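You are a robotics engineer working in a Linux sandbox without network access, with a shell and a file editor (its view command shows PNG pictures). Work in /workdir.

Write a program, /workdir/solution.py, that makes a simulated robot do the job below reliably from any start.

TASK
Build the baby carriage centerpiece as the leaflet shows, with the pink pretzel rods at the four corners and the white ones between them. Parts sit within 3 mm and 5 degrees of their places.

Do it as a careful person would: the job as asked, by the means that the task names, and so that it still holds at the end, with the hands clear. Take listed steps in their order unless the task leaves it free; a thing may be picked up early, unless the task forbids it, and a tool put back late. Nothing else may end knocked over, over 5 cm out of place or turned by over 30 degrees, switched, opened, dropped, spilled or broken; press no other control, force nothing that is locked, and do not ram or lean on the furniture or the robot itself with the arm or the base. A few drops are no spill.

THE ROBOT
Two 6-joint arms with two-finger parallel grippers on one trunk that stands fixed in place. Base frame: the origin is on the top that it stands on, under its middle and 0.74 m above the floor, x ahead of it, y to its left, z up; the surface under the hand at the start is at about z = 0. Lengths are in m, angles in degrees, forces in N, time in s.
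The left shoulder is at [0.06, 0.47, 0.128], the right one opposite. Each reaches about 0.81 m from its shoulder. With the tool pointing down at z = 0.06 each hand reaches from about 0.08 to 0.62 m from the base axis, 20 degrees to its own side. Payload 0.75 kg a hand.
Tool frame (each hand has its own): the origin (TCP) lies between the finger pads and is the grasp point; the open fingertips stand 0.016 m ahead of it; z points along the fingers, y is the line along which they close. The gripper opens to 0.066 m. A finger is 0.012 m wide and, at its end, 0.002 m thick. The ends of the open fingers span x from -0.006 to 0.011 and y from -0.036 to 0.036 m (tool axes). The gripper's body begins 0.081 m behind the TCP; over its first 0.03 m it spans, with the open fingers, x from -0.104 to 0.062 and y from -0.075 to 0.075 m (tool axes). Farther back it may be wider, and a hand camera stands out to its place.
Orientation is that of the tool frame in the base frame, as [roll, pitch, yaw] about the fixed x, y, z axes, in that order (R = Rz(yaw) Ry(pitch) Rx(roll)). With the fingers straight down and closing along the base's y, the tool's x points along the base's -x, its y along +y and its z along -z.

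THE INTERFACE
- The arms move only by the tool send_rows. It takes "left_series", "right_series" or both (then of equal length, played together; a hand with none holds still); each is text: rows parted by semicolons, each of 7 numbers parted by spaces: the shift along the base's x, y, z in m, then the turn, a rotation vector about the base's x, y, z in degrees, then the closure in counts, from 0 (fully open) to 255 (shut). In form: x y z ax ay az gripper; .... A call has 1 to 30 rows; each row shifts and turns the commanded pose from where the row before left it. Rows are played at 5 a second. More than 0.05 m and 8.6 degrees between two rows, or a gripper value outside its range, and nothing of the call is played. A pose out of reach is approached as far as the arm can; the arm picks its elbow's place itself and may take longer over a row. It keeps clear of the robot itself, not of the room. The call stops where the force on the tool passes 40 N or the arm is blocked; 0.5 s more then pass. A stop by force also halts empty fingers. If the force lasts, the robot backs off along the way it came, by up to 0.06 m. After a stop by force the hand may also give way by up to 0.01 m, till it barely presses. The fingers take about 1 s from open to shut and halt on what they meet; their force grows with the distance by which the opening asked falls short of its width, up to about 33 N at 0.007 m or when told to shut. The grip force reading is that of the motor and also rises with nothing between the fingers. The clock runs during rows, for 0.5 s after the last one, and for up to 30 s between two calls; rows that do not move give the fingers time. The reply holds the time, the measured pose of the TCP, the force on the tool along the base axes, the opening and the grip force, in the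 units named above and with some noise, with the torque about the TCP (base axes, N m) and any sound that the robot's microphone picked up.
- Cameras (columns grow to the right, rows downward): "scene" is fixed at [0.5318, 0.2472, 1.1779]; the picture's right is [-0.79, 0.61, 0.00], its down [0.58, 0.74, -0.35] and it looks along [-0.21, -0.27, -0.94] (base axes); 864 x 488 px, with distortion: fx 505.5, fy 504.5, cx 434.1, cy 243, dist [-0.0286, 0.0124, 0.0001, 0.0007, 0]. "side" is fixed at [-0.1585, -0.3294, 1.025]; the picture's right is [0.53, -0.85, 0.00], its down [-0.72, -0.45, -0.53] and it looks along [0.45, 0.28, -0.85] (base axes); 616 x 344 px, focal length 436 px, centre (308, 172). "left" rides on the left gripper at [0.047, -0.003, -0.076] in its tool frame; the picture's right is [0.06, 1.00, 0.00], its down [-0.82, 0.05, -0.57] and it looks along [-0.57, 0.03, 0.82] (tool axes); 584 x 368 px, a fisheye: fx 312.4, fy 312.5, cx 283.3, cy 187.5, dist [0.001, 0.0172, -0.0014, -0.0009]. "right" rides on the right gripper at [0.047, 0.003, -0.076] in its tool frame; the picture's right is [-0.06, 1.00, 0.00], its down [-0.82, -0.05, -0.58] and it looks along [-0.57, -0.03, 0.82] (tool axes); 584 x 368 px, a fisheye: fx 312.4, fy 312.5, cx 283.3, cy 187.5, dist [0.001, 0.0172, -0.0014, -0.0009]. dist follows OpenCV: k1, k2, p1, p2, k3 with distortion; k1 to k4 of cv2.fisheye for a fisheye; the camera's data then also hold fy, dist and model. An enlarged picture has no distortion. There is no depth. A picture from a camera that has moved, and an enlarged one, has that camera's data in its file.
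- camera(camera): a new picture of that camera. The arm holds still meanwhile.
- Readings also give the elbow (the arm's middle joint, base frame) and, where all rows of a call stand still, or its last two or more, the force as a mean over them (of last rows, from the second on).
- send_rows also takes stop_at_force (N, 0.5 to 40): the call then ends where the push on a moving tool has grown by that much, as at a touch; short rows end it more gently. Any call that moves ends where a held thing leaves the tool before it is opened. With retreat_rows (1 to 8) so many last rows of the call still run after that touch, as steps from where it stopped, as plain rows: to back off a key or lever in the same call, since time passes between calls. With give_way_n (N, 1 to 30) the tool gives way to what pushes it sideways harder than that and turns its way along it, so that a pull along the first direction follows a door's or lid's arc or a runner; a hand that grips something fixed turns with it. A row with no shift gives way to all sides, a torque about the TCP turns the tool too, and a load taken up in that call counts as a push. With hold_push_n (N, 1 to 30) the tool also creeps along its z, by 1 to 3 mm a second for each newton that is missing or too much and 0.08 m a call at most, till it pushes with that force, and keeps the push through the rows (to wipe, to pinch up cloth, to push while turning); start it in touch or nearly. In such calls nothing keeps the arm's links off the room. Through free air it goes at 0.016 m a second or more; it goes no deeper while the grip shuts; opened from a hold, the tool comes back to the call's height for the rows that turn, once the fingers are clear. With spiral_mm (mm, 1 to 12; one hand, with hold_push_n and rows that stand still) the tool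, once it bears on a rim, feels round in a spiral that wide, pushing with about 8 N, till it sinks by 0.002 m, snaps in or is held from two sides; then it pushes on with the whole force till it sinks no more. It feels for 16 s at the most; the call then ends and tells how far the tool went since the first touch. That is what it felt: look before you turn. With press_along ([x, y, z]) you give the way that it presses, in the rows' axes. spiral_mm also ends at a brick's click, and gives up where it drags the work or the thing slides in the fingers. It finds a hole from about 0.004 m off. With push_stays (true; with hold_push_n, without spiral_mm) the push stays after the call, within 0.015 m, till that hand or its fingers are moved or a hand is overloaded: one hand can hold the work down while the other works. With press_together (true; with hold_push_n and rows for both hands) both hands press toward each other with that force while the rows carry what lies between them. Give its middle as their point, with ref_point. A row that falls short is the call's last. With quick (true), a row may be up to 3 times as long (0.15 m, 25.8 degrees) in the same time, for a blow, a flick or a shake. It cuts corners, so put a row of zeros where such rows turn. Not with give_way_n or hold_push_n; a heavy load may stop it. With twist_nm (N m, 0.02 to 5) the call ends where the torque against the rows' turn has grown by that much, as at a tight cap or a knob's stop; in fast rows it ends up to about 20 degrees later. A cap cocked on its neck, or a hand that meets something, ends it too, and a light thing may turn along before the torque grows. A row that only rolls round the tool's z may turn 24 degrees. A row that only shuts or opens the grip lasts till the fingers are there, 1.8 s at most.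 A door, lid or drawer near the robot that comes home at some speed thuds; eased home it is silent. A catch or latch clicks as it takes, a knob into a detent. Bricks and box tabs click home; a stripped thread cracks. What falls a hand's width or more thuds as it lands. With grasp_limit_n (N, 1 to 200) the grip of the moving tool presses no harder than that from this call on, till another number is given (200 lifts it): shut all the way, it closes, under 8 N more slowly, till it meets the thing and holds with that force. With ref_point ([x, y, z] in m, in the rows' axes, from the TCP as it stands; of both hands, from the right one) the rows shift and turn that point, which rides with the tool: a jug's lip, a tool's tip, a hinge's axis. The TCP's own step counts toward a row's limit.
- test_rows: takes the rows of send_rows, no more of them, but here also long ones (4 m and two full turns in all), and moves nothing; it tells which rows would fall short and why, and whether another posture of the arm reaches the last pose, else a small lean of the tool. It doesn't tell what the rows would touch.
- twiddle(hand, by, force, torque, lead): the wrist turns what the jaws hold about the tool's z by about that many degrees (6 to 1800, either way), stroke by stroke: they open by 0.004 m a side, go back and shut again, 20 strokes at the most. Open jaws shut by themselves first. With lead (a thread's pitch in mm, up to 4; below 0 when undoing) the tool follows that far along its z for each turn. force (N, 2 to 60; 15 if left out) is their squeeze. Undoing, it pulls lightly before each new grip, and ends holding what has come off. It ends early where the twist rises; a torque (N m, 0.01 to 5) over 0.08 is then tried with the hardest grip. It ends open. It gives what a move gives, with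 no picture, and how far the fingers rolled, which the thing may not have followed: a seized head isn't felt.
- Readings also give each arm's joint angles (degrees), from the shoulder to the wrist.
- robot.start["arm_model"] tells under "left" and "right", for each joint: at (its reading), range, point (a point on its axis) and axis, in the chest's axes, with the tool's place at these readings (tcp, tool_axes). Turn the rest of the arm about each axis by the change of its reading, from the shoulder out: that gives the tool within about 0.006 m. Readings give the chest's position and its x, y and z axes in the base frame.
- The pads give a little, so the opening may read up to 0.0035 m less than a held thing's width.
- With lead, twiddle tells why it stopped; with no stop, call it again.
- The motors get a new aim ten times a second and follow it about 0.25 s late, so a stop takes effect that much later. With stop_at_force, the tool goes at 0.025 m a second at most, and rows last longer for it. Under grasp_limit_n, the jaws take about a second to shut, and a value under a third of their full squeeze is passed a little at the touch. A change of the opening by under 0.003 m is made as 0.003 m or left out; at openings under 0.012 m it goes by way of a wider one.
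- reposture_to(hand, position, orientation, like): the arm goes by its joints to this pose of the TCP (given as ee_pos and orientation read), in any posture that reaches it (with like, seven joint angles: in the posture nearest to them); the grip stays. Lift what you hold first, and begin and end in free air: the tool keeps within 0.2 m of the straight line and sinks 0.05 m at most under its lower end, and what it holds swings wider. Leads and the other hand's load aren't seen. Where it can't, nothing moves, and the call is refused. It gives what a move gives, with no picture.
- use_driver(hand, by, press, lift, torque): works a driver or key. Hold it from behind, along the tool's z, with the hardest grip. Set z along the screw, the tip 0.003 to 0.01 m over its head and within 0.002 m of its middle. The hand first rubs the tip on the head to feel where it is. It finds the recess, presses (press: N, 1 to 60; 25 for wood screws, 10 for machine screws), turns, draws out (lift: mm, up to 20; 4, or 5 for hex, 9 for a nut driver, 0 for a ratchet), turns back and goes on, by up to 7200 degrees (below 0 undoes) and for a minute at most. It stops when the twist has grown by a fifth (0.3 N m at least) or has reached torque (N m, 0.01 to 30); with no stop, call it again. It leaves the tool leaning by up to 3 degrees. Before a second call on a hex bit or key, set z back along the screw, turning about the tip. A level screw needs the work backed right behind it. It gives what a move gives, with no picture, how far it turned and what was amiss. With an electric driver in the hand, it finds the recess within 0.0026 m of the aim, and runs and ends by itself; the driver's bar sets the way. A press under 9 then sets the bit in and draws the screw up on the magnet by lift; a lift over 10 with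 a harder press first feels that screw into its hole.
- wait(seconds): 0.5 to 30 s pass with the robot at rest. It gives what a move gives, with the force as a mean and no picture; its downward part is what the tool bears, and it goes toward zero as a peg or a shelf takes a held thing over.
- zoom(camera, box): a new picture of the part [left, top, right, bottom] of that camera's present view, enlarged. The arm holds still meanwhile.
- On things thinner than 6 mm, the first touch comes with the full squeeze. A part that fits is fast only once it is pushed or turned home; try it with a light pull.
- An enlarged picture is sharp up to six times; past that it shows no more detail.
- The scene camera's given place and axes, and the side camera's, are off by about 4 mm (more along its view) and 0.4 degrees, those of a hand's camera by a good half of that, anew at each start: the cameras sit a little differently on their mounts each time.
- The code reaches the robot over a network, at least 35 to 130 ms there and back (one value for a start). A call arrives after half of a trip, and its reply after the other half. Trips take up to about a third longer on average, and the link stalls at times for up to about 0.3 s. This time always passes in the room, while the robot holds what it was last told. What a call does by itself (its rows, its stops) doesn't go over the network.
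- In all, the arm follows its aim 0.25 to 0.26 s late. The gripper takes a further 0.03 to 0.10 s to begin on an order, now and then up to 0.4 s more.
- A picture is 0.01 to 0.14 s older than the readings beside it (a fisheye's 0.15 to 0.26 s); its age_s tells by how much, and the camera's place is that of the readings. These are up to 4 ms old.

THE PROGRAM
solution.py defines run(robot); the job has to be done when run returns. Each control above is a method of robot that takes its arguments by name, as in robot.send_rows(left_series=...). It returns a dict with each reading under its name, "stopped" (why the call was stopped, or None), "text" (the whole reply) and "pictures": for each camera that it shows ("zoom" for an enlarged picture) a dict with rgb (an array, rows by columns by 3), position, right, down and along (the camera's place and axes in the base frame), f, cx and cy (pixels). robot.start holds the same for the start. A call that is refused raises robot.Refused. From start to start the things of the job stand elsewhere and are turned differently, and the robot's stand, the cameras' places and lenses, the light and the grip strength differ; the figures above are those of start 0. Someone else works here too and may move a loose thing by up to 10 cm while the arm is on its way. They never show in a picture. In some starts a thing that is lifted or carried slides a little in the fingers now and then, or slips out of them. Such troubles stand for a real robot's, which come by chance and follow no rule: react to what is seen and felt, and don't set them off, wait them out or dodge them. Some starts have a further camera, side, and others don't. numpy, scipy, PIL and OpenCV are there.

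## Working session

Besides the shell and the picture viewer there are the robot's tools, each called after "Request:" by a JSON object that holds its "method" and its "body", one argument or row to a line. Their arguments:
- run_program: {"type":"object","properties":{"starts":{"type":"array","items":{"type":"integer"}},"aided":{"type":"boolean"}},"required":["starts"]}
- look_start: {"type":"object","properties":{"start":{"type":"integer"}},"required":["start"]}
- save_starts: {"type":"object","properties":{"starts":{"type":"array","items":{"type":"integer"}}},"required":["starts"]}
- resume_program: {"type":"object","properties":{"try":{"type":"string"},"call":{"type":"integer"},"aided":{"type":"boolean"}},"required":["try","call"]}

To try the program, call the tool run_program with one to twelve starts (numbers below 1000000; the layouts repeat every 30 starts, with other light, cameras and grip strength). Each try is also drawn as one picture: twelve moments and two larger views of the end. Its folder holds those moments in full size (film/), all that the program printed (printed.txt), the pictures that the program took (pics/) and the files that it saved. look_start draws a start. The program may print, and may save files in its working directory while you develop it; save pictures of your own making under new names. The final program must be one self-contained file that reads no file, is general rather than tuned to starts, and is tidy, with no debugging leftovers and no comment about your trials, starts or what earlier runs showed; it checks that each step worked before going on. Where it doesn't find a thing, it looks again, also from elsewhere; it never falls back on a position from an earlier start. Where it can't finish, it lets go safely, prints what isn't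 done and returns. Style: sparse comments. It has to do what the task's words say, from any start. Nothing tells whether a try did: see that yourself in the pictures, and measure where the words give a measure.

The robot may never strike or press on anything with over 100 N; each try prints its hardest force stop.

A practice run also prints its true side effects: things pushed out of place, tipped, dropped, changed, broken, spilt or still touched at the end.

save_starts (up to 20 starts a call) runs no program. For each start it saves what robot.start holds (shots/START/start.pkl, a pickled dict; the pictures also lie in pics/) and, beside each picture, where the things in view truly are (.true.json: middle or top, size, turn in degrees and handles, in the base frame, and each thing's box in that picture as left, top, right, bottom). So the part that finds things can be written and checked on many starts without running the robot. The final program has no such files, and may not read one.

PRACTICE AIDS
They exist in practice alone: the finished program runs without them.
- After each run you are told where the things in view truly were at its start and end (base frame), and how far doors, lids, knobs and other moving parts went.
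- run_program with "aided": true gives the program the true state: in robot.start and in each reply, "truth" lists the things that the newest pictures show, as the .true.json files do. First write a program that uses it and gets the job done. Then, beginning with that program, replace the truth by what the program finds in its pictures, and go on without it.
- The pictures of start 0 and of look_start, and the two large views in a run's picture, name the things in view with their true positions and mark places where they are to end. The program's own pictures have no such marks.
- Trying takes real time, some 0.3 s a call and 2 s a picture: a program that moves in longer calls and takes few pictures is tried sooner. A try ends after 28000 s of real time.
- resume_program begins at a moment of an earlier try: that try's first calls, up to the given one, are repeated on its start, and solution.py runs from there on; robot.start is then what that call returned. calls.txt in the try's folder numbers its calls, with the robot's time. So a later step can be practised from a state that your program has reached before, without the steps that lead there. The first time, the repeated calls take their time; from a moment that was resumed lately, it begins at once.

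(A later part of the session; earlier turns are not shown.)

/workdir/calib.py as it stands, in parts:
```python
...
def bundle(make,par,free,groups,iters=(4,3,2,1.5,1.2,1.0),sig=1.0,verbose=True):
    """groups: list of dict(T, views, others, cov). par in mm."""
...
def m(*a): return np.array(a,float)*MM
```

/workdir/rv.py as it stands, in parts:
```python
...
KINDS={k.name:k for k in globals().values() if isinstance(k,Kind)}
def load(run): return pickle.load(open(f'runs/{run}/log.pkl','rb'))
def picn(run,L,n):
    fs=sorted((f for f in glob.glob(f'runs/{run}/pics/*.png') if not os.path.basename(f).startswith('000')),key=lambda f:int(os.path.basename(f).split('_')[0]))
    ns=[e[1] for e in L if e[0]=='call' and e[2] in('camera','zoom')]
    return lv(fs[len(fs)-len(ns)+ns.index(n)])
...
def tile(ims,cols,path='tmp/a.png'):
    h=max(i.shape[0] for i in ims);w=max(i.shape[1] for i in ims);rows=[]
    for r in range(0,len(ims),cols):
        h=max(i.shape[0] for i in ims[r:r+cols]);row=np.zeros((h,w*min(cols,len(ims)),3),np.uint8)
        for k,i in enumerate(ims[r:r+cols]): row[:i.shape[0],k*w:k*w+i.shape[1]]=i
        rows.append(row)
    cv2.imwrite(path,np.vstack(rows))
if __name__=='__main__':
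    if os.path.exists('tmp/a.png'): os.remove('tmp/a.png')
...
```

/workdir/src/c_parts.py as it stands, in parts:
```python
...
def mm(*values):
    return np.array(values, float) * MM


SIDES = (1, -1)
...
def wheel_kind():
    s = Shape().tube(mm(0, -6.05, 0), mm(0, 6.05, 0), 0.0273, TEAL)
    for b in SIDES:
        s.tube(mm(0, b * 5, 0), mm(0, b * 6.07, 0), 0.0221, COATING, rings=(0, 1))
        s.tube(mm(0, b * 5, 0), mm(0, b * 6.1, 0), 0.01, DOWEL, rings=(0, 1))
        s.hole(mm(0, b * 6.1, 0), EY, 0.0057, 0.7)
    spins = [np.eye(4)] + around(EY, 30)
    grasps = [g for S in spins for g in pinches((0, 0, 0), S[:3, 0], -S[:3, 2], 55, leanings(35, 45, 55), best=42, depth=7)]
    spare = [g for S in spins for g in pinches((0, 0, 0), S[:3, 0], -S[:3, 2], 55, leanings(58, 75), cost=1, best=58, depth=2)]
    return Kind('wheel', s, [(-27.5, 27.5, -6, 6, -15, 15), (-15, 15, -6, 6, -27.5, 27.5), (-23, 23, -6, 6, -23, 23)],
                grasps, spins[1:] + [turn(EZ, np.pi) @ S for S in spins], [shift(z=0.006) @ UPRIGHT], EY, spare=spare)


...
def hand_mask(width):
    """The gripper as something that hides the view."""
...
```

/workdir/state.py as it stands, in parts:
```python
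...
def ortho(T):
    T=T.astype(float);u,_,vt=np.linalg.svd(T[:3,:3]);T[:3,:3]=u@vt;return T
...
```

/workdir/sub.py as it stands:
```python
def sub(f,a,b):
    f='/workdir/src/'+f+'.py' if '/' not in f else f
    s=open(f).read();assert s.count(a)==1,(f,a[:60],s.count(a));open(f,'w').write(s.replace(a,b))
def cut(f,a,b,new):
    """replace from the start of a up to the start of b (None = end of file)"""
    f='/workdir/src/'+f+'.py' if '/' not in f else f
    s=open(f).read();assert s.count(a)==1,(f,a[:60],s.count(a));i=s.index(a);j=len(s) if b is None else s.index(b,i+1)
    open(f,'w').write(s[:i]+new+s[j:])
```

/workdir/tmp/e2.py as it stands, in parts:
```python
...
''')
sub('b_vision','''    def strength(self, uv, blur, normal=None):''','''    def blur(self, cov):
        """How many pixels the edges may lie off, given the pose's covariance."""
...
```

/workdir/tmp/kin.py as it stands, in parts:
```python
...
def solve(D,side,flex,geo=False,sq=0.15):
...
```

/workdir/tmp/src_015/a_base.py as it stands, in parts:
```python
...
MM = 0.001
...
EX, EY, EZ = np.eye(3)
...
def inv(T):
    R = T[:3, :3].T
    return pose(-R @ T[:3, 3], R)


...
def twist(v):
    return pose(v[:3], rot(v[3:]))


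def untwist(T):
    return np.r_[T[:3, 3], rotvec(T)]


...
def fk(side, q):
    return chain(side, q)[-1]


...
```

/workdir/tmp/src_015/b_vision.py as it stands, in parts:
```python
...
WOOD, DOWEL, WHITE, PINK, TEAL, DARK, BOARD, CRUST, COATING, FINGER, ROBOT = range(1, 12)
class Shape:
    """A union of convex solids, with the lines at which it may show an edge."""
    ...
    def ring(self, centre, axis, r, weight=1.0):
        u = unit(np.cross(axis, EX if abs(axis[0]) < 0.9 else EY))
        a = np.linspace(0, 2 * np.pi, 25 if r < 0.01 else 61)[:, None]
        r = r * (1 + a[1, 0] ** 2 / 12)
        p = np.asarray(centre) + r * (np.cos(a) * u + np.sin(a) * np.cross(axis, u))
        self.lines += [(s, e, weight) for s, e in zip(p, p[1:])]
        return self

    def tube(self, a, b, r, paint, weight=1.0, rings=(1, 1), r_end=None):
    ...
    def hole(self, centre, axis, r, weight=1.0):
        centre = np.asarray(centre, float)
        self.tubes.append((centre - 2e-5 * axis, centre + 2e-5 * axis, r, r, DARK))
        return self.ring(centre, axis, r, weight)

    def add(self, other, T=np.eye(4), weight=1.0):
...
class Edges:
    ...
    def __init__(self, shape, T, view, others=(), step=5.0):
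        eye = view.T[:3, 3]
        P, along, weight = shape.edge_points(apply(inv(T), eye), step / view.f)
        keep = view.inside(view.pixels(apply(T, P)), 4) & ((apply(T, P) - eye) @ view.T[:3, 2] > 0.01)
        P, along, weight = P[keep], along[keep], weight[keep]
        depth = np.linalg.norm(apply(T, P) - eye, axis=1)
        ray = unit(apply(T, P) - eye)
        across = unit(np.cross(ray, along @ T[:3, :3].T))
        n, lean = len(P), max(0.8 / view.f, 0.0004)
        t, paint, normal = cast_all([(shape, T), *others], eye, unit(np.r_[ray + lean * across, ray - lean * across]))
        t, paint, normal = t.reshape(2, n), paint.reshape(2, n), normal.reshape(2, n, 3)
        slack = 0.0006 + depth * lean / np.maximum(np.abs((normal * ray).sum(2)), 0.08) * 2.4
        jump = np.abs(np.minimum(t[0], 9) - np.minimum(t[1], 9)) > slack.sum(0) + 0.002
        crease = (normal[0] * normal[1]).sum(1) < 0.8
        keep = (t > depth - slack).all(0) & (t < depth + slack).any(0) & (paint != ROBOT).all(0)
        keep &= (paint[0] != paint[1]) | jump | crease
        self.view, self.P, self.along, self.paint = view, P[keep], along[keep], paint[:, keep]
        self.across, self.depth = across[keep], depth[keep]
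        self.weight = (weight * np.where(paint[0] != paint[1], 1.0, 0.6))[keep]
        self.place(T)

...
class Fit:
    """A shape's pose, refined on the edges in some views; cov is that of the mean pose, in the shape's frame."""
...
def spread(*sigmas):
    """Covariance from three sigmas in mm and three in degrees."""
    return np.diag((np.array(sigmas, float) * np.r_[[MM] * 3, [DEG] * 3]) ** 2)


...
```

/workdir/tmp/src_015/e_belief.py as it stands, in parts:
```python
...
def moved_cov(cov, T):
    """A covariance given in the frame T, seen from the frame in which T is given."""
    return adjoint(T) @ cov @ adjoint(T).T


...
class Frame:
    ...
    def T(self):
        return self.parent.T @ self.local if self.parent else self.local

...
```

```bash
cd /workdir && cat calib.py | head -60; cat > tmp/t22.py <<'E'
from rv import *
run='015_start35';L=load(run)
a=picn(run,L,575).rgb[:,:,::-1];b=picn(run,L,576).rgb[:,:,::-1]
g=lambda x:(255*(x/255.)**0.6).astype(np.uint8)
i1=cv2.resize(g(a[380:480,240:360]),None,fx=6,fy=6,interpolation=cv2.INTER_CUBIC)
i2=cv2.resize(g(b[180:310,40:250]),None,fx=4.5,fy=4.5,interpolation=cv2.INTER_CUBIC)
tile([i1,i2],2)
E
rm -f tmp/a.png; ./py tmp/t22.py
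```

```text
from dev import *
def all_lines(shape,eye):
    lines=[(a,b) for a,b,w in shape.lines]
    for a,b,r0,r1,w in shape.outlines:
        L=np.linalg.norm(b-a);k=(b-a)/L;z=(eye-a)@k;out=eye-a-z*k
        c=np.clip((r0+(r1-r0)/L*z)/max(np.linalg.norm(out),1e-9),-.999,.999)
        for s in(1,-1):
            n=c*unit(out)+s*np.sqrt(1-c*c)*np.cross(k,unit(out));lines.append((a+r0*n,b+r1*n))
    return np.array([l[0] for l in lines]),np.array([l[1] for l in lines])
def bundle(make,par,free,groups,iters=(4,3,2,1.5,1.2,1.0),sig=1.0,verbose=True):
    """groups: list of dict(T, views, others, cov). par in mm."""
    par=dict(par);p0=dict(par);nf=len(free)
    for px in iters:
        sh=make(par);shp=[make({**par,k:par[k]+0.05}) for k in free]
        N=nf+6*len(groups);H=np.zeros((N,N));b=np.zeros(N);tot=0;hit=0
        for gi,g in enumerate(groups):
            sl=slice(nf+6*gi,nf+6*gi+6)
            H[sl,sl]+=np.linalg.inv(g.get('cov',spread(10,10,10,5,5,5)))
            for v in g['views']:
                e=Edges(sh,g['T'],v,g.get('others',()),step=3)
                if len(e.P)<4: continue
                eye=apply(inv(g['T']),v.T[:3,3]);A,B=all_lines(sh,eye)
                d=B-A;fr=np.clip(((e.P[:,None]-A)*d).sum(2)/((d*d).sum(1)+1e-15),0,1)
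                dist=np.linalg.norm(A+fr[...,None]*d-e.P[:,None],axis=2)+1e-4*(1-np.abs(e.along@unit(d).T));i=dist.argmin(1);fr=fr[np.arange(len(i)),i][:,None]
                Js=np.zeros((len(i),N))
                for k,s2 in enumerate(shp):
                    A2,B2=all_lines(s2,eye);Js[:,k]=(((A2-A)[i]*(1-fr)+(B2-B)[i]*fr)*e.J[:,:3]).sum(1)/0.05
                Js[:,sl]=e.J
                o,m=e.peaks(px*2.5,1.0);vote=m*np.exp(-.5*(o/px)**2);t=vote.sum(1);w=t/(t+.25)
                r=(vote*o).sum(1)/(t+1e-9)
                H+=Js.T@(Js*w[:,None]);b+=Js.T@(w*r);tot+=len(w);hit+=w.sum()/0.8
        H[:nf,:nf]+=np.eye(nf)/sig**2;b[:nf]-=np.array([par[k]-p0[k] for k in free])/sig**2
        x=np.linalg.solve(H,b)
        for k,n in enumerate(free): par[n]+=x[k]
        for gi,g in enumerate(groups): g['T']=g['T']@twist(x[nf+6*gi:nf+6*gi+6])
    sd=np.sqrt(np.diag(np.linalg.inv(H)))
    if verbose: print(f'support {hit/tot:.2f}',' '.join(f'{n}={par[n]:.2f}({sd[k]:.2f})' for k,n in enumerate(free)))
    return par
def acquire(sh,T,views,reach=40,others=(),cov=spread(6,6,6,4,4,4),count=4,r=4*MM):
    best=None
    for T1 in shift_search(sh,T,views[0],reach,others,count):
        f=Fit(sh,T1,views[:1],cov,others,reach=r)
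        if len(views)>1: f=Fit(sh,f.T,views,cov,others,reach=1.5*MM)
        if best is None or f.support>best.support: best=f
    return best
def m(*a): return np.array(a,float)*MM
```

View /workdir/tmp/a.png

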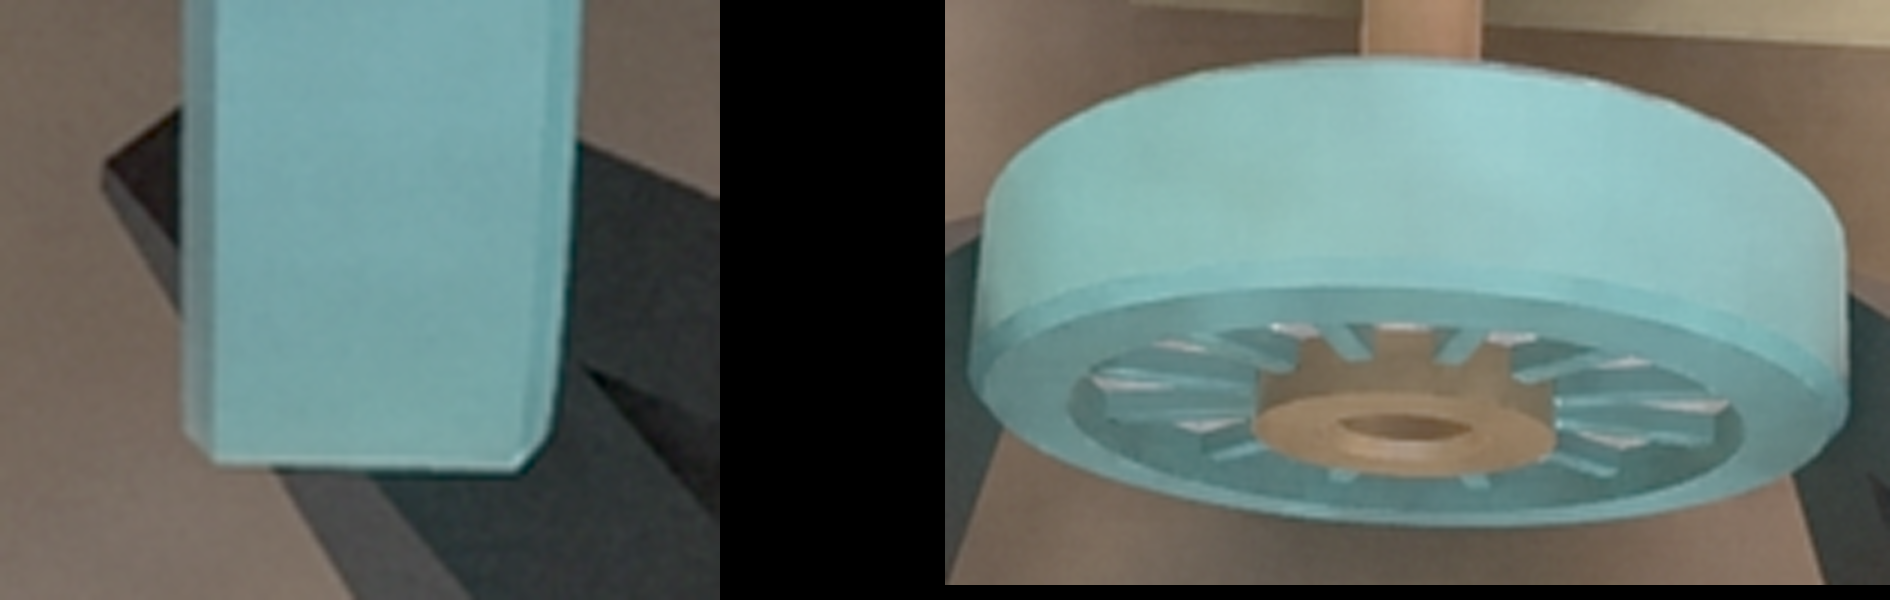

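```bash
cd /workdir && ./py - <<'E'
from sub import *
sub('b_vision',"""(t < depth + slack).any(0) & (paint != ROBOT).all(0)
""","""(t < depth + slack).any(0) & ((paint != ROBOT) | (t > depth + 0.004)).all(0)
""")
E
cat > tmp/t23.py <<'E'
from calib import *
from rv import *
def make(p):
    s=Shape().tube(m(0,-p['h']+p['c'],0),m(0,p['h']-p['c'],0),p['R']*MM,TEAL,rings=(.5,.5))
    for b in SIDES:
        s.tube(m(0,b*(p['h']-p['c']),0),m(0,b*p['h'],0),p['R']*MM,TEAL,rings=(0,1),r_end=(p['R']-p['d'])*MM)
        s.tube(m(0,b*5,0),m(0,b*(p['h']+.02),0),p['ri']*MM,COATING,rings=(0,1))
        s.tube(m(0,b*5,0),m(0,b*(p['h']+.05),0),p['rh']*MM,DOWEL,rings=(0,1))
        s.hole(m(0,b*(p['h']+.05),0),EY,p['rs']*MM,.7)
    return s
groups=[]
for run in ['015_start35','015_start18','015_start10','015_start12','015_start13','015_start32']:
    L=load(run);fs=[e for e in L if e[0]=='fit' and e[2]['kind']=='wheel' and e[2]['support']>.7 and e[2]['count']>120 and e[2]['cam'] in('left','right')]
    for e in fs[::max(1,len(fs)//8)]:
        f=e[2];v=picn(run,L,e[1]);v.T=f['camT']
        oth=[(KINDS[nm].shape,T.astype(float)) for j,(nm,T) in enumerate(f['things']) if j!=f['idx']]+[(hand_mask(a[2]),fk(s,a[0]+a[1])) for s,a in f['arms'].items()]
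        groups.append(dict(T=f['T'],views=[v],others=oth,cov=spread(3,3,3,3,3,3)))
print(len(groups))
p=dict(R=27.5,h=6,c=1.1,d=1.1,ri=22.1,rh=10,rs=5.8)
p=bundle(make,p,['h','c','d','ri','rh','rs'],groups,iters=(3,2,1.5,1.2,1))
E
time ./py tmp/t23.py; grep -h "gripped wheel" runs/015*/trace.txt | awk '{printf "%s ",$5}'
```

```text
55
54.1 54.1 54.0 54.0 54.1 54.1 55.0 54.1 54.2 54.2 54.2 54.2 54.2 54.2 54.1 54.1 54.1 54.1 54.0 54.0 54.0 54.0 54.1 54.1 54.3 54.1 54.1 55.0 Traceback (most recent call last):
  File "/workdir/tmp/t23.py", line 20, in <module>
    p=bundle(make,p,['h','c','d','ri','rh','rs'],groups,iters=(3,2,1.5,1.2,1))
  File "/workdir/calib.py", line 27, in bundle
    A2,B2=all_lines(s2,eye);Js[:,k]=(((A2-A)[i]*(1-fr)+(B2-B)[i]*fr)*e.J[:,:3]).sum(1)/0.05
                                       ~~^~
ValueError: operands could not be broadcast together with shapes (542,3) (470,3) 

real	0m4.104s
user	0m6.246s
sys	0m0.384s
```

```bash
cd /workdir && sed -i "s/rh=10,/rh=10.3,/" tmp/t23.py && sed -i 's/25 if r < 0.01 else 61/25 if r < 0.0085 else 61/' src/b_vision.py && time ./py tmp/t23.py
```

```text
55
support 0.87 h=5.95(0.00) c=0.97(0.01) d=0.92(0.01) ri=21.53(0.01) rh=9.87(0.01) rs=5.54(0.01)
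real	0m11.493s
user	0m20.841s
sys	0m0.563s
```

```bash
cd /workdir && ./py - <<'E'
from sub import *
cut('c_parts',"    s = Shape().tube(mm(0, -6.05, 0)","    spins = [np.eye(4)]","""    s = Shape().tube(mm(0, -5, 0), mm(0, 5, 0), 0.0275, TEAL, rings=(0.5, 0.5))
    for b in SIDES:
        s.tube(mm(0, b * 5, 0), mm(0, b * 5.96, 0), 0.0275, TEAL, rings=(0, 1), r_end=0.02655)
        s.tube(mm(0, b * 5, 0), mm(0, b * 5.98, 0), 0.0215, COATING, rings=(0, 1))
        s.tube(mm(0, b * 5, 0), mm(0, b * 6, 0), 0.0099, DOWEL, rings=(0, 1))
        s.hole(mm(0, b * 6, 0), EY, 0.0055, 0.7)
""")
E
cat > tmp/t24.py <<'E'
from rv import *
from state import ortho
def joint(run,L,ns,kind,basek='chassis'):
    """rel pose of held thing to base from independent per-view fits (information fusion)"""
    I=np.zeros((6,6));b=np.zeros(6);ref=None;sup=[]
    for n in ns:
        f=[e[2] for e in L if e[0]=='fit' and e[1]==n and e[2]['kind']==kind][-1]
        v=picn(run,L,n);v.T=f['camT'];th=[(KINDS[k],ortho(T)) for k,T in f['things']]
        hands=[(hand_mask(a[2]),fk(s,a[0]+a[1])) for s,a in f['arms'].items()]
        ci=[k.name for k,_ in th].index(basek);C=th[ci][1]
        load=[j for j,(k,T) in enumerate(th) if j not in(ci,f['idx']) and np.linalg.norm((inv(C)@T)[:2,3])<.11]
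        sh=Shape().add(th[ci][0].shape)
        for j in load: sh.add(th[j][0].shape,inv(C)@th[j][1],.6)
        fc=Fit(sh,C,[v],spread(3,3,3,2,2,2),[(k.shape,T) for j,(k,T) in enumerate(th) if j not in load+[ci]]+hands,1*MM)
        fw=Fit(KINDS[kind].shape,f['T'],[v],spread(3,3,3,2,2,2),[(k.shape,T) for j,(k,T) in enumerate(th) if j!=f['idx']]+hands,1*MM)
        rel=inv(fc.T)@fw.T
        if ref is None: ref=rel
        pr=np.linalg.inv(spread(5,5,5,3,3,3))
        cov=np.linalg.inv(fw.info+pr)+moved_cov(np.linalg.inv(fc.info+pr),inv(rel));inf=np.linalg.inv(cov)
        I+=inf;b+=inf@untwist(inv(ref)@rel);sup+=[fw.support,fw.count]
    T=ref@twist(np.linalg.solve(I,b));sd=np.sqrt(np.diag(T[:3,:3]@np.linalg.inv(I)[:3,:3]@T[:3,:3].T))
    return T,sd,sup,inv(C)@f['T']
if __name__=='__main__':
    for run,pairs in (('015_start35',[(565,566),(575,576),(581,582),(587,588),(237,238),(277,278),(452,453),(775,776),(832,833)]),('015_start18',[(451,452),(479,480),(500,501),(267,268)])):
        L=load(run)
        for ns in pairs:
            try: T,sd,sup,old=joint(run,L,ns,'wheel')
            except Exception as e: print(ns,'x');continue
            print(ns,'new',T[:3,3]/MM,'sd',sd/MM,'old',old[:3,3]/MM,np.round(sup,2))
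E
./py tmp/t24.py
```

```text
(565, 566) x
(575, 576) new [55.97 81.09 28.97] sd [0.12 0.13 0.23] old [55.79 81.95 29.51] [  0.96 174.     0.85 311.  ]
(581, 582) new [56.36 82.06 28.97] sd [0.13 0.14 0.23] old [56.14 82.92 29.47] [  0.96 173.     0.86 310.  ]
(587, 588) new [56.57 81.29 28.98] sd [0.13 0.13 0.22] old [56.39 82.15 29.47] [  0.95 172.     0.84 309.  ]
(237, 238) x
(277, 278) new [-56.41 -81.94  31.26] sd [0.12 0.11 0.18] old [-56.24 -82.34  30.93] [  0.81 366.     0.8  310.  ]
(452, 453) new [ 56.23 -81.93  29.91] sd [0.13 0.09 0.19] old [ 55.75 -82.07  29.3 ] [  0.9  174.     0.79 327.  ]
(775, 776) new [56.66 82.01 29.91] sd [0.12 0.14 0.28] old [56.4  82.33 29.33] [  0.95 211.     0.8  313.  ]
(832, 833) new [56.73 82.23 29.97] sd [0.13 0.14 0.28] old [56.42 82.65 29.72] [  0.93 218.     0.79 315.  ]
(451, 452) new [56.4  81.3  29.32] sd [0.13 0.12 0.2 ] old [56.28 81.57 29.04] [  0.87 186.     0.79 321.  ]
(479, 480) new [56.18 81.72 30.81] sd [0.13 0.11 0.25] old [56.03 81.67 29.76] [  0.69 366.     0.81 320.  ]
(500, 501) new [57.16 80.58 31.06] sd [0.12 0.1  0.19] old [56.89 80.99 30.86] [  0.79 369.     0.79 323.  ]
(267, 268) new [ 57.5  -81.08  29.94] sd [0.12 0.08 0.18] old [ 56.74 -81.58  29.39] [  0.87 198.     0.81 325.  ]
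```

```bash
cd /workdir && sed -n 244,290p runs/015_start32/trace.txt | cut -c1-190; for r in 015_start35 015_start18 015_start10 015_start12 015_start13 015_start32 014_start34 014_start41; do awk '$3=="plan"{if(k!="")printf "%s:%d ",k,n; k=$4;n=0} $3=="peck"{n++} END{print k":"n}' runs/$r/trace.txt; done
```

```text
622 1072s watch [0.95 0.92] [0.67 0.63] [0.38 0.39] 0.2 [-0.19  0.28  0.08]
626 1077s inspect white rod True [ 0.11 -0.22  0.4  -0.39 -0.06  0.14] 0.46 0.39 doubt 0.16
626 1077s plan pink rod right 0.01 [-18. -34.   6.] tilt 15.0
631 1089s close in pink rod None [ -3.65   1.45 -44.16   0.21   0.49   0.11]
633 1091s rethink pink rod 1 0.67 0.67 [-0.1   0.02  0.09 -0.03 -0.17  0.04]
633 1091s close in pink rod 0.6 [ -1.85  10.6  -20.38   3.9   -0.15   1.18]
639 1101s gripped pink rod 13.3 [ 0.36 -1.5   0.02  0.13  0.02 -0.11]
640 1104s lifted 13.3
640 1104s vantage left [-0.08  0.14  0.2 ] hidden 0.0 score 0.76
645 1120s watch [0.72 0.8 ] [0.69 0.78] [36.93  4.32] 0.56 [-1.81  0.39  0.33]
650 1125s watch [0.78 0.84 0.  ] [0.65 0.88 0.  ] [27.95  1.23] 0.38 [-0.13 -0.1   0.04]
654 1129s watch [0.79 0.84] [0.65 0.8 ] [23.16  0.64] 0.32 [-0.19 -0.06  0.03]
658 1132s watch [0.81 0.84 0.  ] [0.62 0.91 0.  ] [17.62  1.67] 1.28 [-0.57  0.57  0.13]
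658 1132s peck 0 -2.38
662 1134s watch [0.8  0.85 0.  ] [0.65 0.83 0.  ] [23.68  0.85] 0.52 [ 0.19 -0.15  0.11]
666 1137s watch [0.83 0.84 0.  ] [0.61 0.89 0.  ] [17.24  0.86] 1.34 [-0.93  0.61  0.14]
666 1137s peck 1 -2.76
670 1140s watch [0.81 0.87 0.  ] [0.66 0.88 0.  ] [16.05  1.73] 1.7 [-1.04  0.01 -0.2 ]
674 1144s rethink pink rod 3 0.52 0.54 [ 0.68 -0.28  5.19  0.09 -0.03  0.28]
674 1144s watch [0.83 0.86 0.  ] [0.64 0.   0.  ] [10.21  2.37] 2.21 [-1.91  0.49  0.01]
678 1148s rethink pink rod 3 0.5 0.5 [ 0.01  1.45  4.03 -0.08 -0.06 -0.11]
678 1148s watch [0.83 0.87 0.  ] [0.62 0.   0.  ] [12.17  4.65] 2.62 [-2.2   0.47  0.06]
682 1152s rethink pink rod 3 0.58 0.59 [ 0.33  0.68 -0.51  0.42  0.2   0.17]
682 1152s watch [0.72 0.79 0.  ] [0.68 0.   0.48] [35.77  3.78] 0.66 [-1.89  0.66  0.27]
687 1156s rethink pink rod 3 0.49 0.58 [-2.23  4.45  6.11  1.87  1.28 -0.14]
687 1156s watch [0.75 0.89 0.88 0.  ] [0.56 0.   0.   0.  ] [28.01  1.06] 0.5 [ 0.31 -0.24  0.16]
693 1162s rethink pink rod 3 0.51 0.59 [-3.56  6.57  4.13  2.66  1.72 -0.19]
693 1162s watch [0.8  0.89 0.88 0.  ] [0.58 0.   0.   0.46] [22.91  1.29] 0.41 [ 0.15 -0.25  0.08]
697 1166s rethink pink rod 3 0.52 0.58 [-2.99  6.33  4.08  3.35  2.04  0.12]
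697 1166s watch [0.76 0.89 0.  ] [0.6 0.  0. ] [14.53  1.54] 1.49 [-0.55 -0.02  0.24]
697 1166s peck 0 -5.47
701 1170s rethink pink rod 3 0.52 0.54 [-0.77  2.1   1.01  1.    0.81  0.36]
701 1170s watch [0.84 0.88 0.  ] [0.54 0.   0.52] [3.72 5.4 ] 0.47 [ 2.26 -0.09  0.22]
705 1174s rethink pink rod 3 0.46 0.51 [-2.19  5.09 -1.85  2.42  1.47  0.25]
705 1174s watch [0.84 0.87 0.  ] [0.56 0.   0.  ] [0.82 2.43] 1.52 [0.27 0.04 0.03]
709 1180s rethink pink rod 1 0.04 0.15 [-1.38 -0.7  -2.2   3.35 -3.82 -0.02]
711 1180s rethink pink rod 1 0.5 0.5 [-0.04  0.01  0.17 -0.08  0.07  0.02]
711 1180s vantage right [ 0.06 -0.11  0.15] hidden 0.0 score 0.26
713 1185s rethink pink rod 1 0.19 0.2 [ 0.68  0.34  3.36 -1.47 -0.73  0.05]
713 1185s vantage left [-0.09  0.14  0.17] hidden 0.14 score 0.07
714 1185s rethink pink rod 1 0.04 0.15 [0.48 0.22 4.26 1.02 1.09 0.01]
714 1185s vantage right [-0.15 -0.15  0.25] hidden 0.0 score 0.43
716 1192s rethink pink rod 1 0.17 0.18 [-0.06  0.24  0.67 -3.78 -5.54 -0.01]
716 1192s vantage left [0.04 0.16 0.2 ] hidden 0.0 score 1.52
718 1199s rethink pink rod 1 0.09 0.15 [ 0.37  0.07 -7.48 -0.38  2.81  0.02]
718 1199s inspect pink rod True [ 0.11  0.28 -1.35 -2.71  2.37 -0.  ] 4.58 3.6 doubt 3.76
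718 1199s vantage right [-0.14 -0.15  0.25] hidden 0.0 score -0.46
long:1 long:1 end:1 end:1 deck:1 wheel:9 wheel:21 wheel:18 wheel:2 wheel:17 wheel:1 hood:1 handle:1 white:3 white:1 white:1 white:1 pink:1 pink:1 pink:1 pink:1 sign:1 wheel:1
long:1 long:1 end:1 end:1 deck:1 wheel:5 wheel:1 wheel:1 wheel:9 hood:0
long:1 long:1 end:1 end:1 deck:1 wheel:1 wheel:1 wheel:1 wheel:1 hood:1 handle:1 white:1 white:1 white:1 white:1 pink:1 pink:1 pink:1 pink:1 sign:1
long:1 long:1 end:1 end:1 deck:1 wheel:1 wheel:2 wheel:1 wheel:1 hood:1 handle:1 white:1 white:1 white:1 white:1 pink:2 pink:1 pink:1 pink:2 sign:4 sign:3
long:1 long:1 end:1 end:1 deck:1 wheel:1 wheel:1 wheel:1 wheel:1 hood:1
long:1 long:1 end:1 end:1 deck:1 wheel:1 wheel:1 wheel:1 wheel:1 hood:1 handle:1 white:1 white:1 white:1 white:1 pink:3 pink:0 pink:5 pink:1 pink:1
long:1 long:1 end:1 end:1 deck:1 wheel:1 wheel:1 wheel:2 wheel:1 wheel:1 hood:1 handle:2 white:1 white:3 white:1 white:1 pink:1 pink:1 pink:1 pink:1 sign:16 sign:3 pink:1 sign:1 sign:2 sign:2
long:1 long:1 end:1 end:1 deck:1 wheel:1 wheel:7 wheel:1 wheel:1 wheel:1 hood:1 handle:3 white:1 white:1 white:1 white:1 pink:1 pink:1 pink:1 pink:1 sign:3 sign:2 sign:3 sign:3 sign:4 sign:2 white:1 pink:1 pink:1 pink:1 pink:3 pink:3 pink:3 pink:2
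```

```bash
cd /workdir && ./py rv.py 015_start32 656 657 658 668 669 670 676 677 678 703 704 705 s=420 c=3
```

```text
(no output)
```

View /workdir/tmp/a.png

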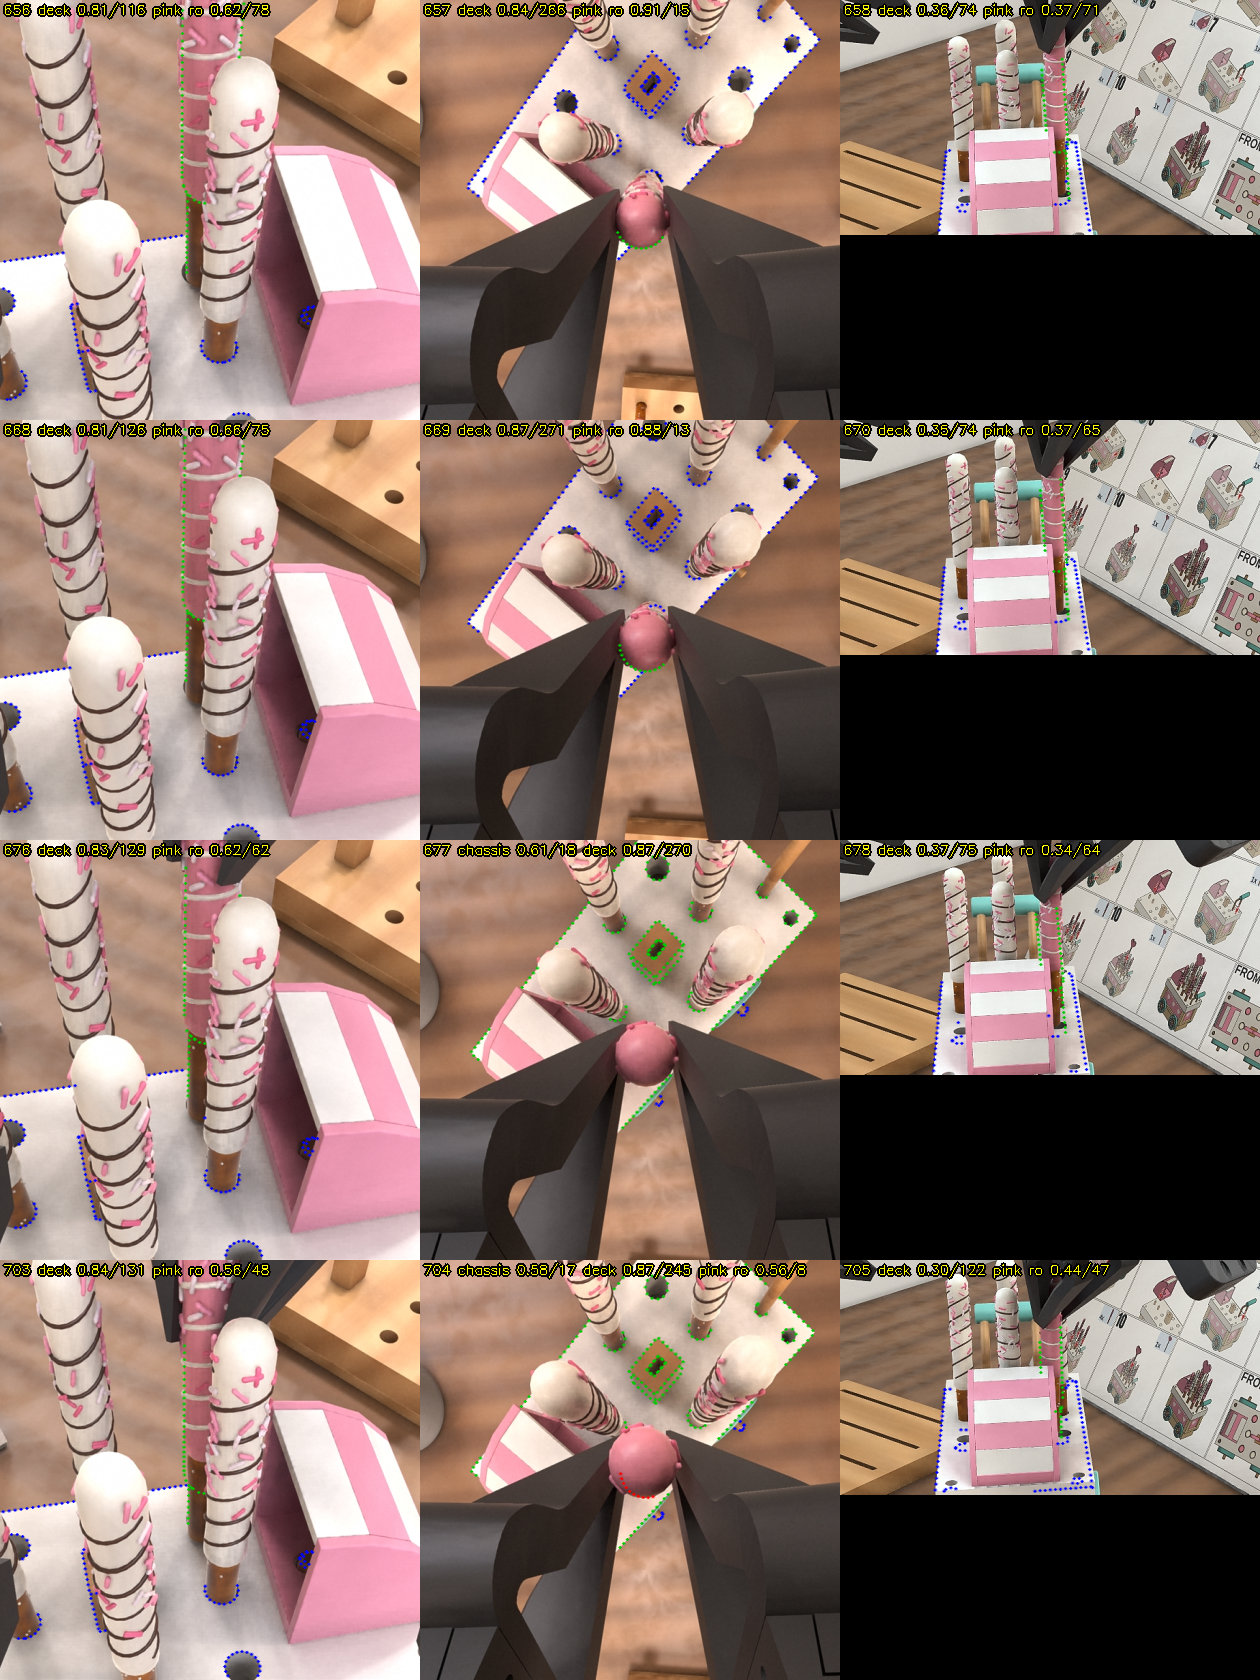

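```bash
cd /workdir; awk '$1>=509 && $1<=560' runs/015_start18/trace.txt | cut -c1-170 | head -24; sed -n '520,530p' runs/015_start18/calls.txt | cut -c1-260; ./py rv.py 015_start18 516 519 522 530 533 537 s=450 c=3
```

```text
509 793s inspect wheel True [ 0.1   0.17 -0.27  1.03 -0.05  0.25] 0.34 1.06 doubt 0.45
510 793s rethink chassis 1 0.17 0.78 [ 6.33 -8.31  0.24  0.01  0.03  1.13]
510 793s JUMPED
514 793s plan hood right 3.0 [-68.   0.  26.] tilt 30.0
520 811s close in hood 0.81 [ -0.63   1.46 -45.     0.38  -0.31  -0.16]
522 813s close in hood 0.88 [ -1.     0.32 -22.69   0.19  -0.06  -0.02]
528 822s gripped hood 57.7 [ 0.14 -0.2  -0.44  0.09  0.16 -0.03]
529 STOPPED stopped in row 3 (right hand): the held thing left the tool; the commanded pose is now the
530 825s TROUBLE the hood slipped out of the fingers
537 848s refind scene hood 0.81
537 848s moved by [ 14.9   56.81  -7.9    0.1   -0.   -91.01]
537 848s TROUBLE there is no way to fit the hood
537 848s TROUBLE there is no way to fit the hood
537 848s TROUBLE there is no way to fit the hood
537 848s TROUBLE there is no way to fit the hood
537 848s TROUBLE there is no way to fit the hood
537 848s TROUBLE there is no way to fit the hood
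537 848s TROUBLE there is no way to fit the hood
537 848s TROUBLE there is no way to fit the hood
537 848s TROUBLE there is no way to fit the hood
537 848s TROUBLE there is no way to fit the hood
537 848s TROUBLE there is no way to fit the hood
537 848s TROUBLE there is no way to fit the hood
537 848s TROUBLE there is no way to fit the hood
520 811.3 s zoom
521 813.1 s send_rows
522 813.1 s zoom
523 814.8 s send_rows
524 816.4 s send_rows
525 818.1 s send_rows
526 819.7 s send_rows
527 821.1 s send_rows
528 822.2 s send_rows
529 823.8 s send_rows
530 824.9 s send_rows
```

View /workdir/tmp/a.png

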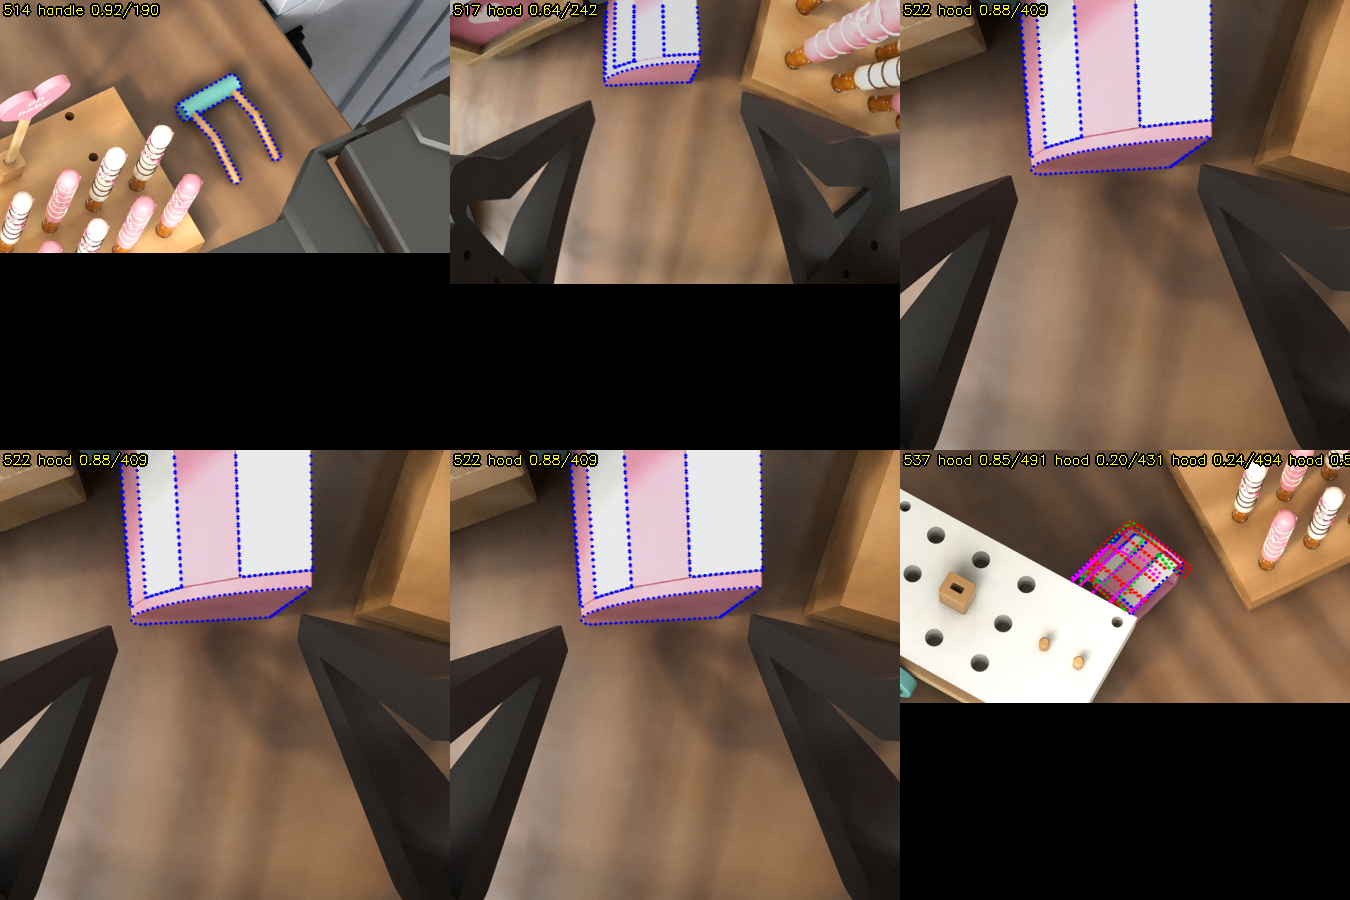

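```bash
cd /workdir && grep -h STOPPED runs/01[345]*/trace.txt | cut -c1-120; echo; awk '$1>=408' runs/015_start13/trace.txt | grep -v "watch\|close in" | cut -c1-170 | uniq | head -20; echo; awk '/plan sign/{f=1} f' runs/015_start35/trace.txt | grep -v "close in\|vantage" | cut -c1-150 | uniq | head -75
```

```text
529 STOPPED stopped in row 3 (right hand): the held thing left the tool; the commanded pose is now the

408 687s inspect wheel True [ 0.06  0.07 -0.35  0.53 -0.11 -0.1 ] 0.37 0.54 doubt 0.43
411 687s rethink rod rack 1 0.59 0.6 [ 0.35  0.17 -0.8   0.04 -0.03  0.06]
413 687s plan hood right 0.0 [-68.   0.  26.] tilt 0.0
426 721s gripped hood 57.1 [ 0.93  0.89 -0.66 -0.17  0.18 -0.22]
427 724s lifted 57.1
427 724s vantage left [-0.15  0.15  0.15] hidden 0.0 score 0.44
439 744s peck 0 -5.75
444 750s inspect hood True [ 1.09  0.35 -0.84 -0.16 -0.24 -0.17] 1.35 0.33 doubt 0.26
444 750s shove [ 0.24 -0.  ] 45.0 left hood [0.19 0.2  0.59 0.59 0.19 0.19 0.59 0.59 0.78] [0.19 0.19 0.02 0.   0.19 0.19 0.   0.   0.3 ]
462 787s gripped hood 57.1 [-1.56 -0.55  0.22 -0.19  0.03 -0.2 ]
467 803s shoved [-3.71  0.54 -0.   -0.01 -0.02 -2.08]
468 803s vantage right [-0.1  -0.18  0.25] hidden 0.0 score 0.57
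470 810s inspect wheel True [ 0.05  1.23 -0.89 -0.27  0.62 -1.07] 1.52 1.11 doubt 0.39
471 810s vantage left [-0.09  0.09  0.15] hidden 0.0 score 0.59
474 821s inspect wheel True [ 0.2   0.42 -0.11 -0.38 -0.14 -0.4 ] 0.47 0.55 doubt 0.18
475 821s vantage right [-0.08 -0.14  0.2 ] hidden 0.0 score 0.16
477 825s inspect wheel True [ 0.06  0.08 -0.82 -0.05 -0.08 -0.23] 0.83 0.24 doubt 0.41
479 825s inspect wheel True [ 0.81 -0.4  -1.21  0.    0.1  -0.66] 1.51 0.66 doubt 0.2
480 825s inspect deck True [ 1.18 -0.21  0.64  0.23  0.19  0.07] 1.45 0.3 doubt 0.33
481 825s inspect hood True [-0.33  0.11 -0.24 -0.12 -0.24  1.87] 0.54 1.89 doubt 0.32

1367 1972s plan sign right 0.39 [20.  0. 26.] tilt 45.0
1379 1999s gripped sign 6.2 [ 0.73 -0.73 -0.28  0.12 -0.09 -0.17]
1380 2002s lifted 6.0
1386 2020s watch [0.68 0.84 0.71] [0.8  0.88 0.83] [40.91  3.33] 0.55 [ 0.2   0.25 -0.43]
1391 2024s watch [0.66 0.81 0.83 0.68] [0.85 0.91 0.82 0.91] [35.36  0.86] 0.18 [ 0.1   0.03 -0.01]
1393 2027s watch [0.67] [0.82] [28.78  0.9 ] 0.28 [0.16 0.01 0.11]
1397 2029s watch [0.77 0.8  0.79] [0.82 0.94 0.84] [20.24  0.63] 0.35 [ 0.    0.36 -0.11]
1397 2029s peck 0 -5.76
1401 2033s watch [0.74 0.84 0.83] [0.86 0.92 0.78] [0.11 0.77] 0.38 [-0.29  0.1   0.08]
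1405 2038s inspect sign True [-0.33  0.29 -0.09  2.02  0.11  0.12] 2.72 2.03 doubt 0.22
1408 2044s inspect sign True [-0.41  0.04 -0.16  1.81  0.18  0.05] 2.65 1.82 doubt 0.27
1408 2044s touch up sign -0.16 0.41
1419 2062s gripped sign 6.0 [ 0.33  0.17 -0.69  0.03  0.16 -0.01]
1423 2062s watch [0.72 0.84 0.85 0.81] [0.84 0.94 0.88 0.9 ] [0.85 0.88] 0.39 [-2.11  0.14 -0.23]
1427 2066s watch [0.74 0.87 0.86] [0.85 0.93 0.85] [-0.04  0.6 ] 0.36 [-0.31  0.31  0.14]
1431 2071s inspect sign True [-0.57  0.22 -0.09  2.    0.03  0.1 ] 2.79 2.0 doubt 0.23
1434 2077s inspect sign True [-0.54  0.47 -0.06  2.11 -0.01  0.12] 2.72 2.11 doubt 0.24
1434 2077s touch up sign -0.06 0.72
1446 2097s gripped sign 6.4 [ 1.55 -0.15 -1.95  0.12  0.19  0.15]
1449 2097s watch [0.74 0.86 0.85] [0.85 0.93 0.78] [0.3  1.25] 0.4 [-2.44  0.13 -0.15]
1453 2100s watch [0.76 0.88 0.86] [0.87 0.92 0.81] [0.04 0.34] 0.34 [-0.36  0.8   0.15]
1457 2106s inspect sign True [-0.03 -0.08 -0.2  -0.28  0.04  0.04] 0.4 0.29 doubt 0.31
1459 2106s inspect wheel True [ 0.4  -0.15 -3.6  -0.38 -0.33  0.1 ] 3.62 0.39 doubt 0.26
1464 2119s inspect wheel True [ 0.47 -0.14 -3.53 -0.24 -0.3   0.  ] 3.56 0.24 doubt 0.16
1466 2119s inspect wheel True [ 0.36  0.06 -0.76 -0.27  0.21  0.61] 0.85 0.67 doubt 0.16
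1469 2127s inspect wheel True [-0.16  1.47 -0.94 -0.01  0.26 -0.66] 1.75 0.66 doubt 0.16
1471 2127s inspect wheel True [-0.31  1.28 -1.12 -0.06 -0.93 -0.34] 1.73 0.35 doubt 0.23
1473 2127s inspect sign True [ 0.56 -0.01 -0.99 -0.5   0.02  0.49] 1.37 0.7 doubt 0.25
1475 2127s inspect white rod True [ 0.22 -0.16 -0.03 -0.3   0.08 -0.04] 0.36 0.31 doubt 0.31
1477 2127s rethink pink rod 1 0.34 0.62 [-0.36 -0.41  1.96 -1.56 -1.03  0.14]
1477 2127s JUMPED
1478 2127s inspect pink rod True [-0.12  0.23  0.1  -0.8   0.18  0.31] 1.14 0.82 doubt 0.19
1480 2127s inspect white rod True [-0.84 -0.71  0.18 -5.19  4.63 -0.1 ] 6.73 6.94 doubt 0.16
1484 2139s inspect white rod True [-0.76 -0.78  0.6  -5.18  4.75  0.02] 6.81 7.02 doubt 0.22
1486 2139s inspect white rod True [-0.42 -0.59  0.19  0.41  0.1  -0.23] 1.1 0.42 doubt 0.36
1488 2139s rethink pink rod 1 0.59 0.61 [ 0.28 -0.01  0.96 -0.37  1.09  0.06]
1489 2139s rethink pink rod 1 0.41 0.6 [-0.67  0.32 -1.2  -1.19  1.14 -0.33]
1489 2139s JUMPED
1490 2139s inspect pink rod True [-0.03 -0.23  1.23 -0.59  0.46 -0.75] 1.39 0.75 doubt 0.27
1492 2139s inspect white rod True [ 0.07  0.14 -0.11 -0.28  0.37  0.05] 0.68 0.46 doubt 0.17
1494 2139s inspect pink rod True [-0.2  -0.87 -0.04 -0.2   0.37 -0.04] 0.69 0.42 doubt 0.15
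1496 2139s inspect pink rod True [ 0.01  0.8   0.32  0.19 -0.03 -0.11] 0.67 0.19 doubt 0.25
1497 2139s inspect deck True [-0.34  0.14 -1.69  0.24 -0.59  0.16] 1.8 0.66 doubt 0.37
1498 2139s inspect hood True [ 0.92  0.45 -0.31 -0.21 -0.17  0.17] 1.05 0.32 doubt 0.41
1500 2139s inspect handle True [-0.4   0.16  0.18 -0.23  2.56  0.07] 1.44 2.57 doubt 0.17
1500 2139s shove [ 0.28 -0.  ] 45.0 right hood [8] [0.69]
1517 2184s gripped hood 56.8 [-0.67  0.37  0.02 -0.28 -0.06  0.17]
1522 2194s shoved [-2.46  8.95  0.02  0.02  0.03  3.45]
1525 2200s inspect wheel True [-0.63  0.14 -2.93 -0.52 -0.42  0.07] 3.0 0.53 doubt 0.32
1528 2208s inspect wheel True [-0.81  0.28 -2.81 -0.49 -0.22  0.24] 2.93 0.55 doubt 0.17
1530 2208s inspect wheel True [-0.02  0.24 -1.83 -0.78  0.25  0.71] 1.84 1.06 doubt 0.18
1534 2221s inspect wheel True [ 0.46  1.68 -0.01  0.15  0.44 -0.04] 1.75 0.16 doubt 0.17
1536 2221s inspect wheel True [ 0.06  1.28 -0.97  0.42 -1.1  -0.18] 1.61 0.46 doubt 0.17
1537 2221s inspect deck True [-0.24  0.01 -1.08 -0.54 -0.39  0.12] 1.18 0.68 doubt 0.39
1538 2221s inspect hood True [ 0.38  0.27  0.    0.01 -1.04 -3.  ] 0.32 3.18 doubt 0.32
1538 2221s touch up wheel 0.22 3.19
1538 2221s plan wheel left 0.99 [-56.  56.  30.] tilt 45.0
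1543 2244s rethink chassis 1 0.57 0.59 [-0.13  0.09 -0.03  0.06  0.03 -0.2 ]
1552 2259s gripped wheel 55.0 [ 0.66  0.23 -0.23  0.05  0.04 -0.05]
1553 2262s lifted 55.0
1559 2280s watch [0.63] [0.78] [39.7   1.53] 0.44 [ 0.25 -0.32 -0.67]
1562 2284s watch [0.66] [0.78] [31.24  0.57] 0.32 [0.24 0.04 0.24]
1565 2288s watch [0.66] [0.77] [25.39  1.59] 0.26 [ 0.03 -0.01  0.28]
1568 2292s watch [0.64] [0.78] [24.36  1.5 ] 0.22 [-0.26  0.51  0.01]
1570 2294s watch [0.67] [0.78] [25.69  1.28] 0.21 [-0.05 -0.05 -0.18]
1572 2297s watch [0.68] [0.77] [17.41  0.99] 0.34 [0.06 0.22 0.38]
1572 2297s peck 0 -4.59
1574 2300s watch [0.65] [0.76] [0.33 0.79] 0.33 [ 0.02  0.36 -0.38]
1577 2305s inspect wheel True [-0.1   0.11 -0.34 -2.07 -0.07  0.34] 0.37 2.1 doubt 0.34
1577 2305s TROUBLE there is no way to fit the white rod
```

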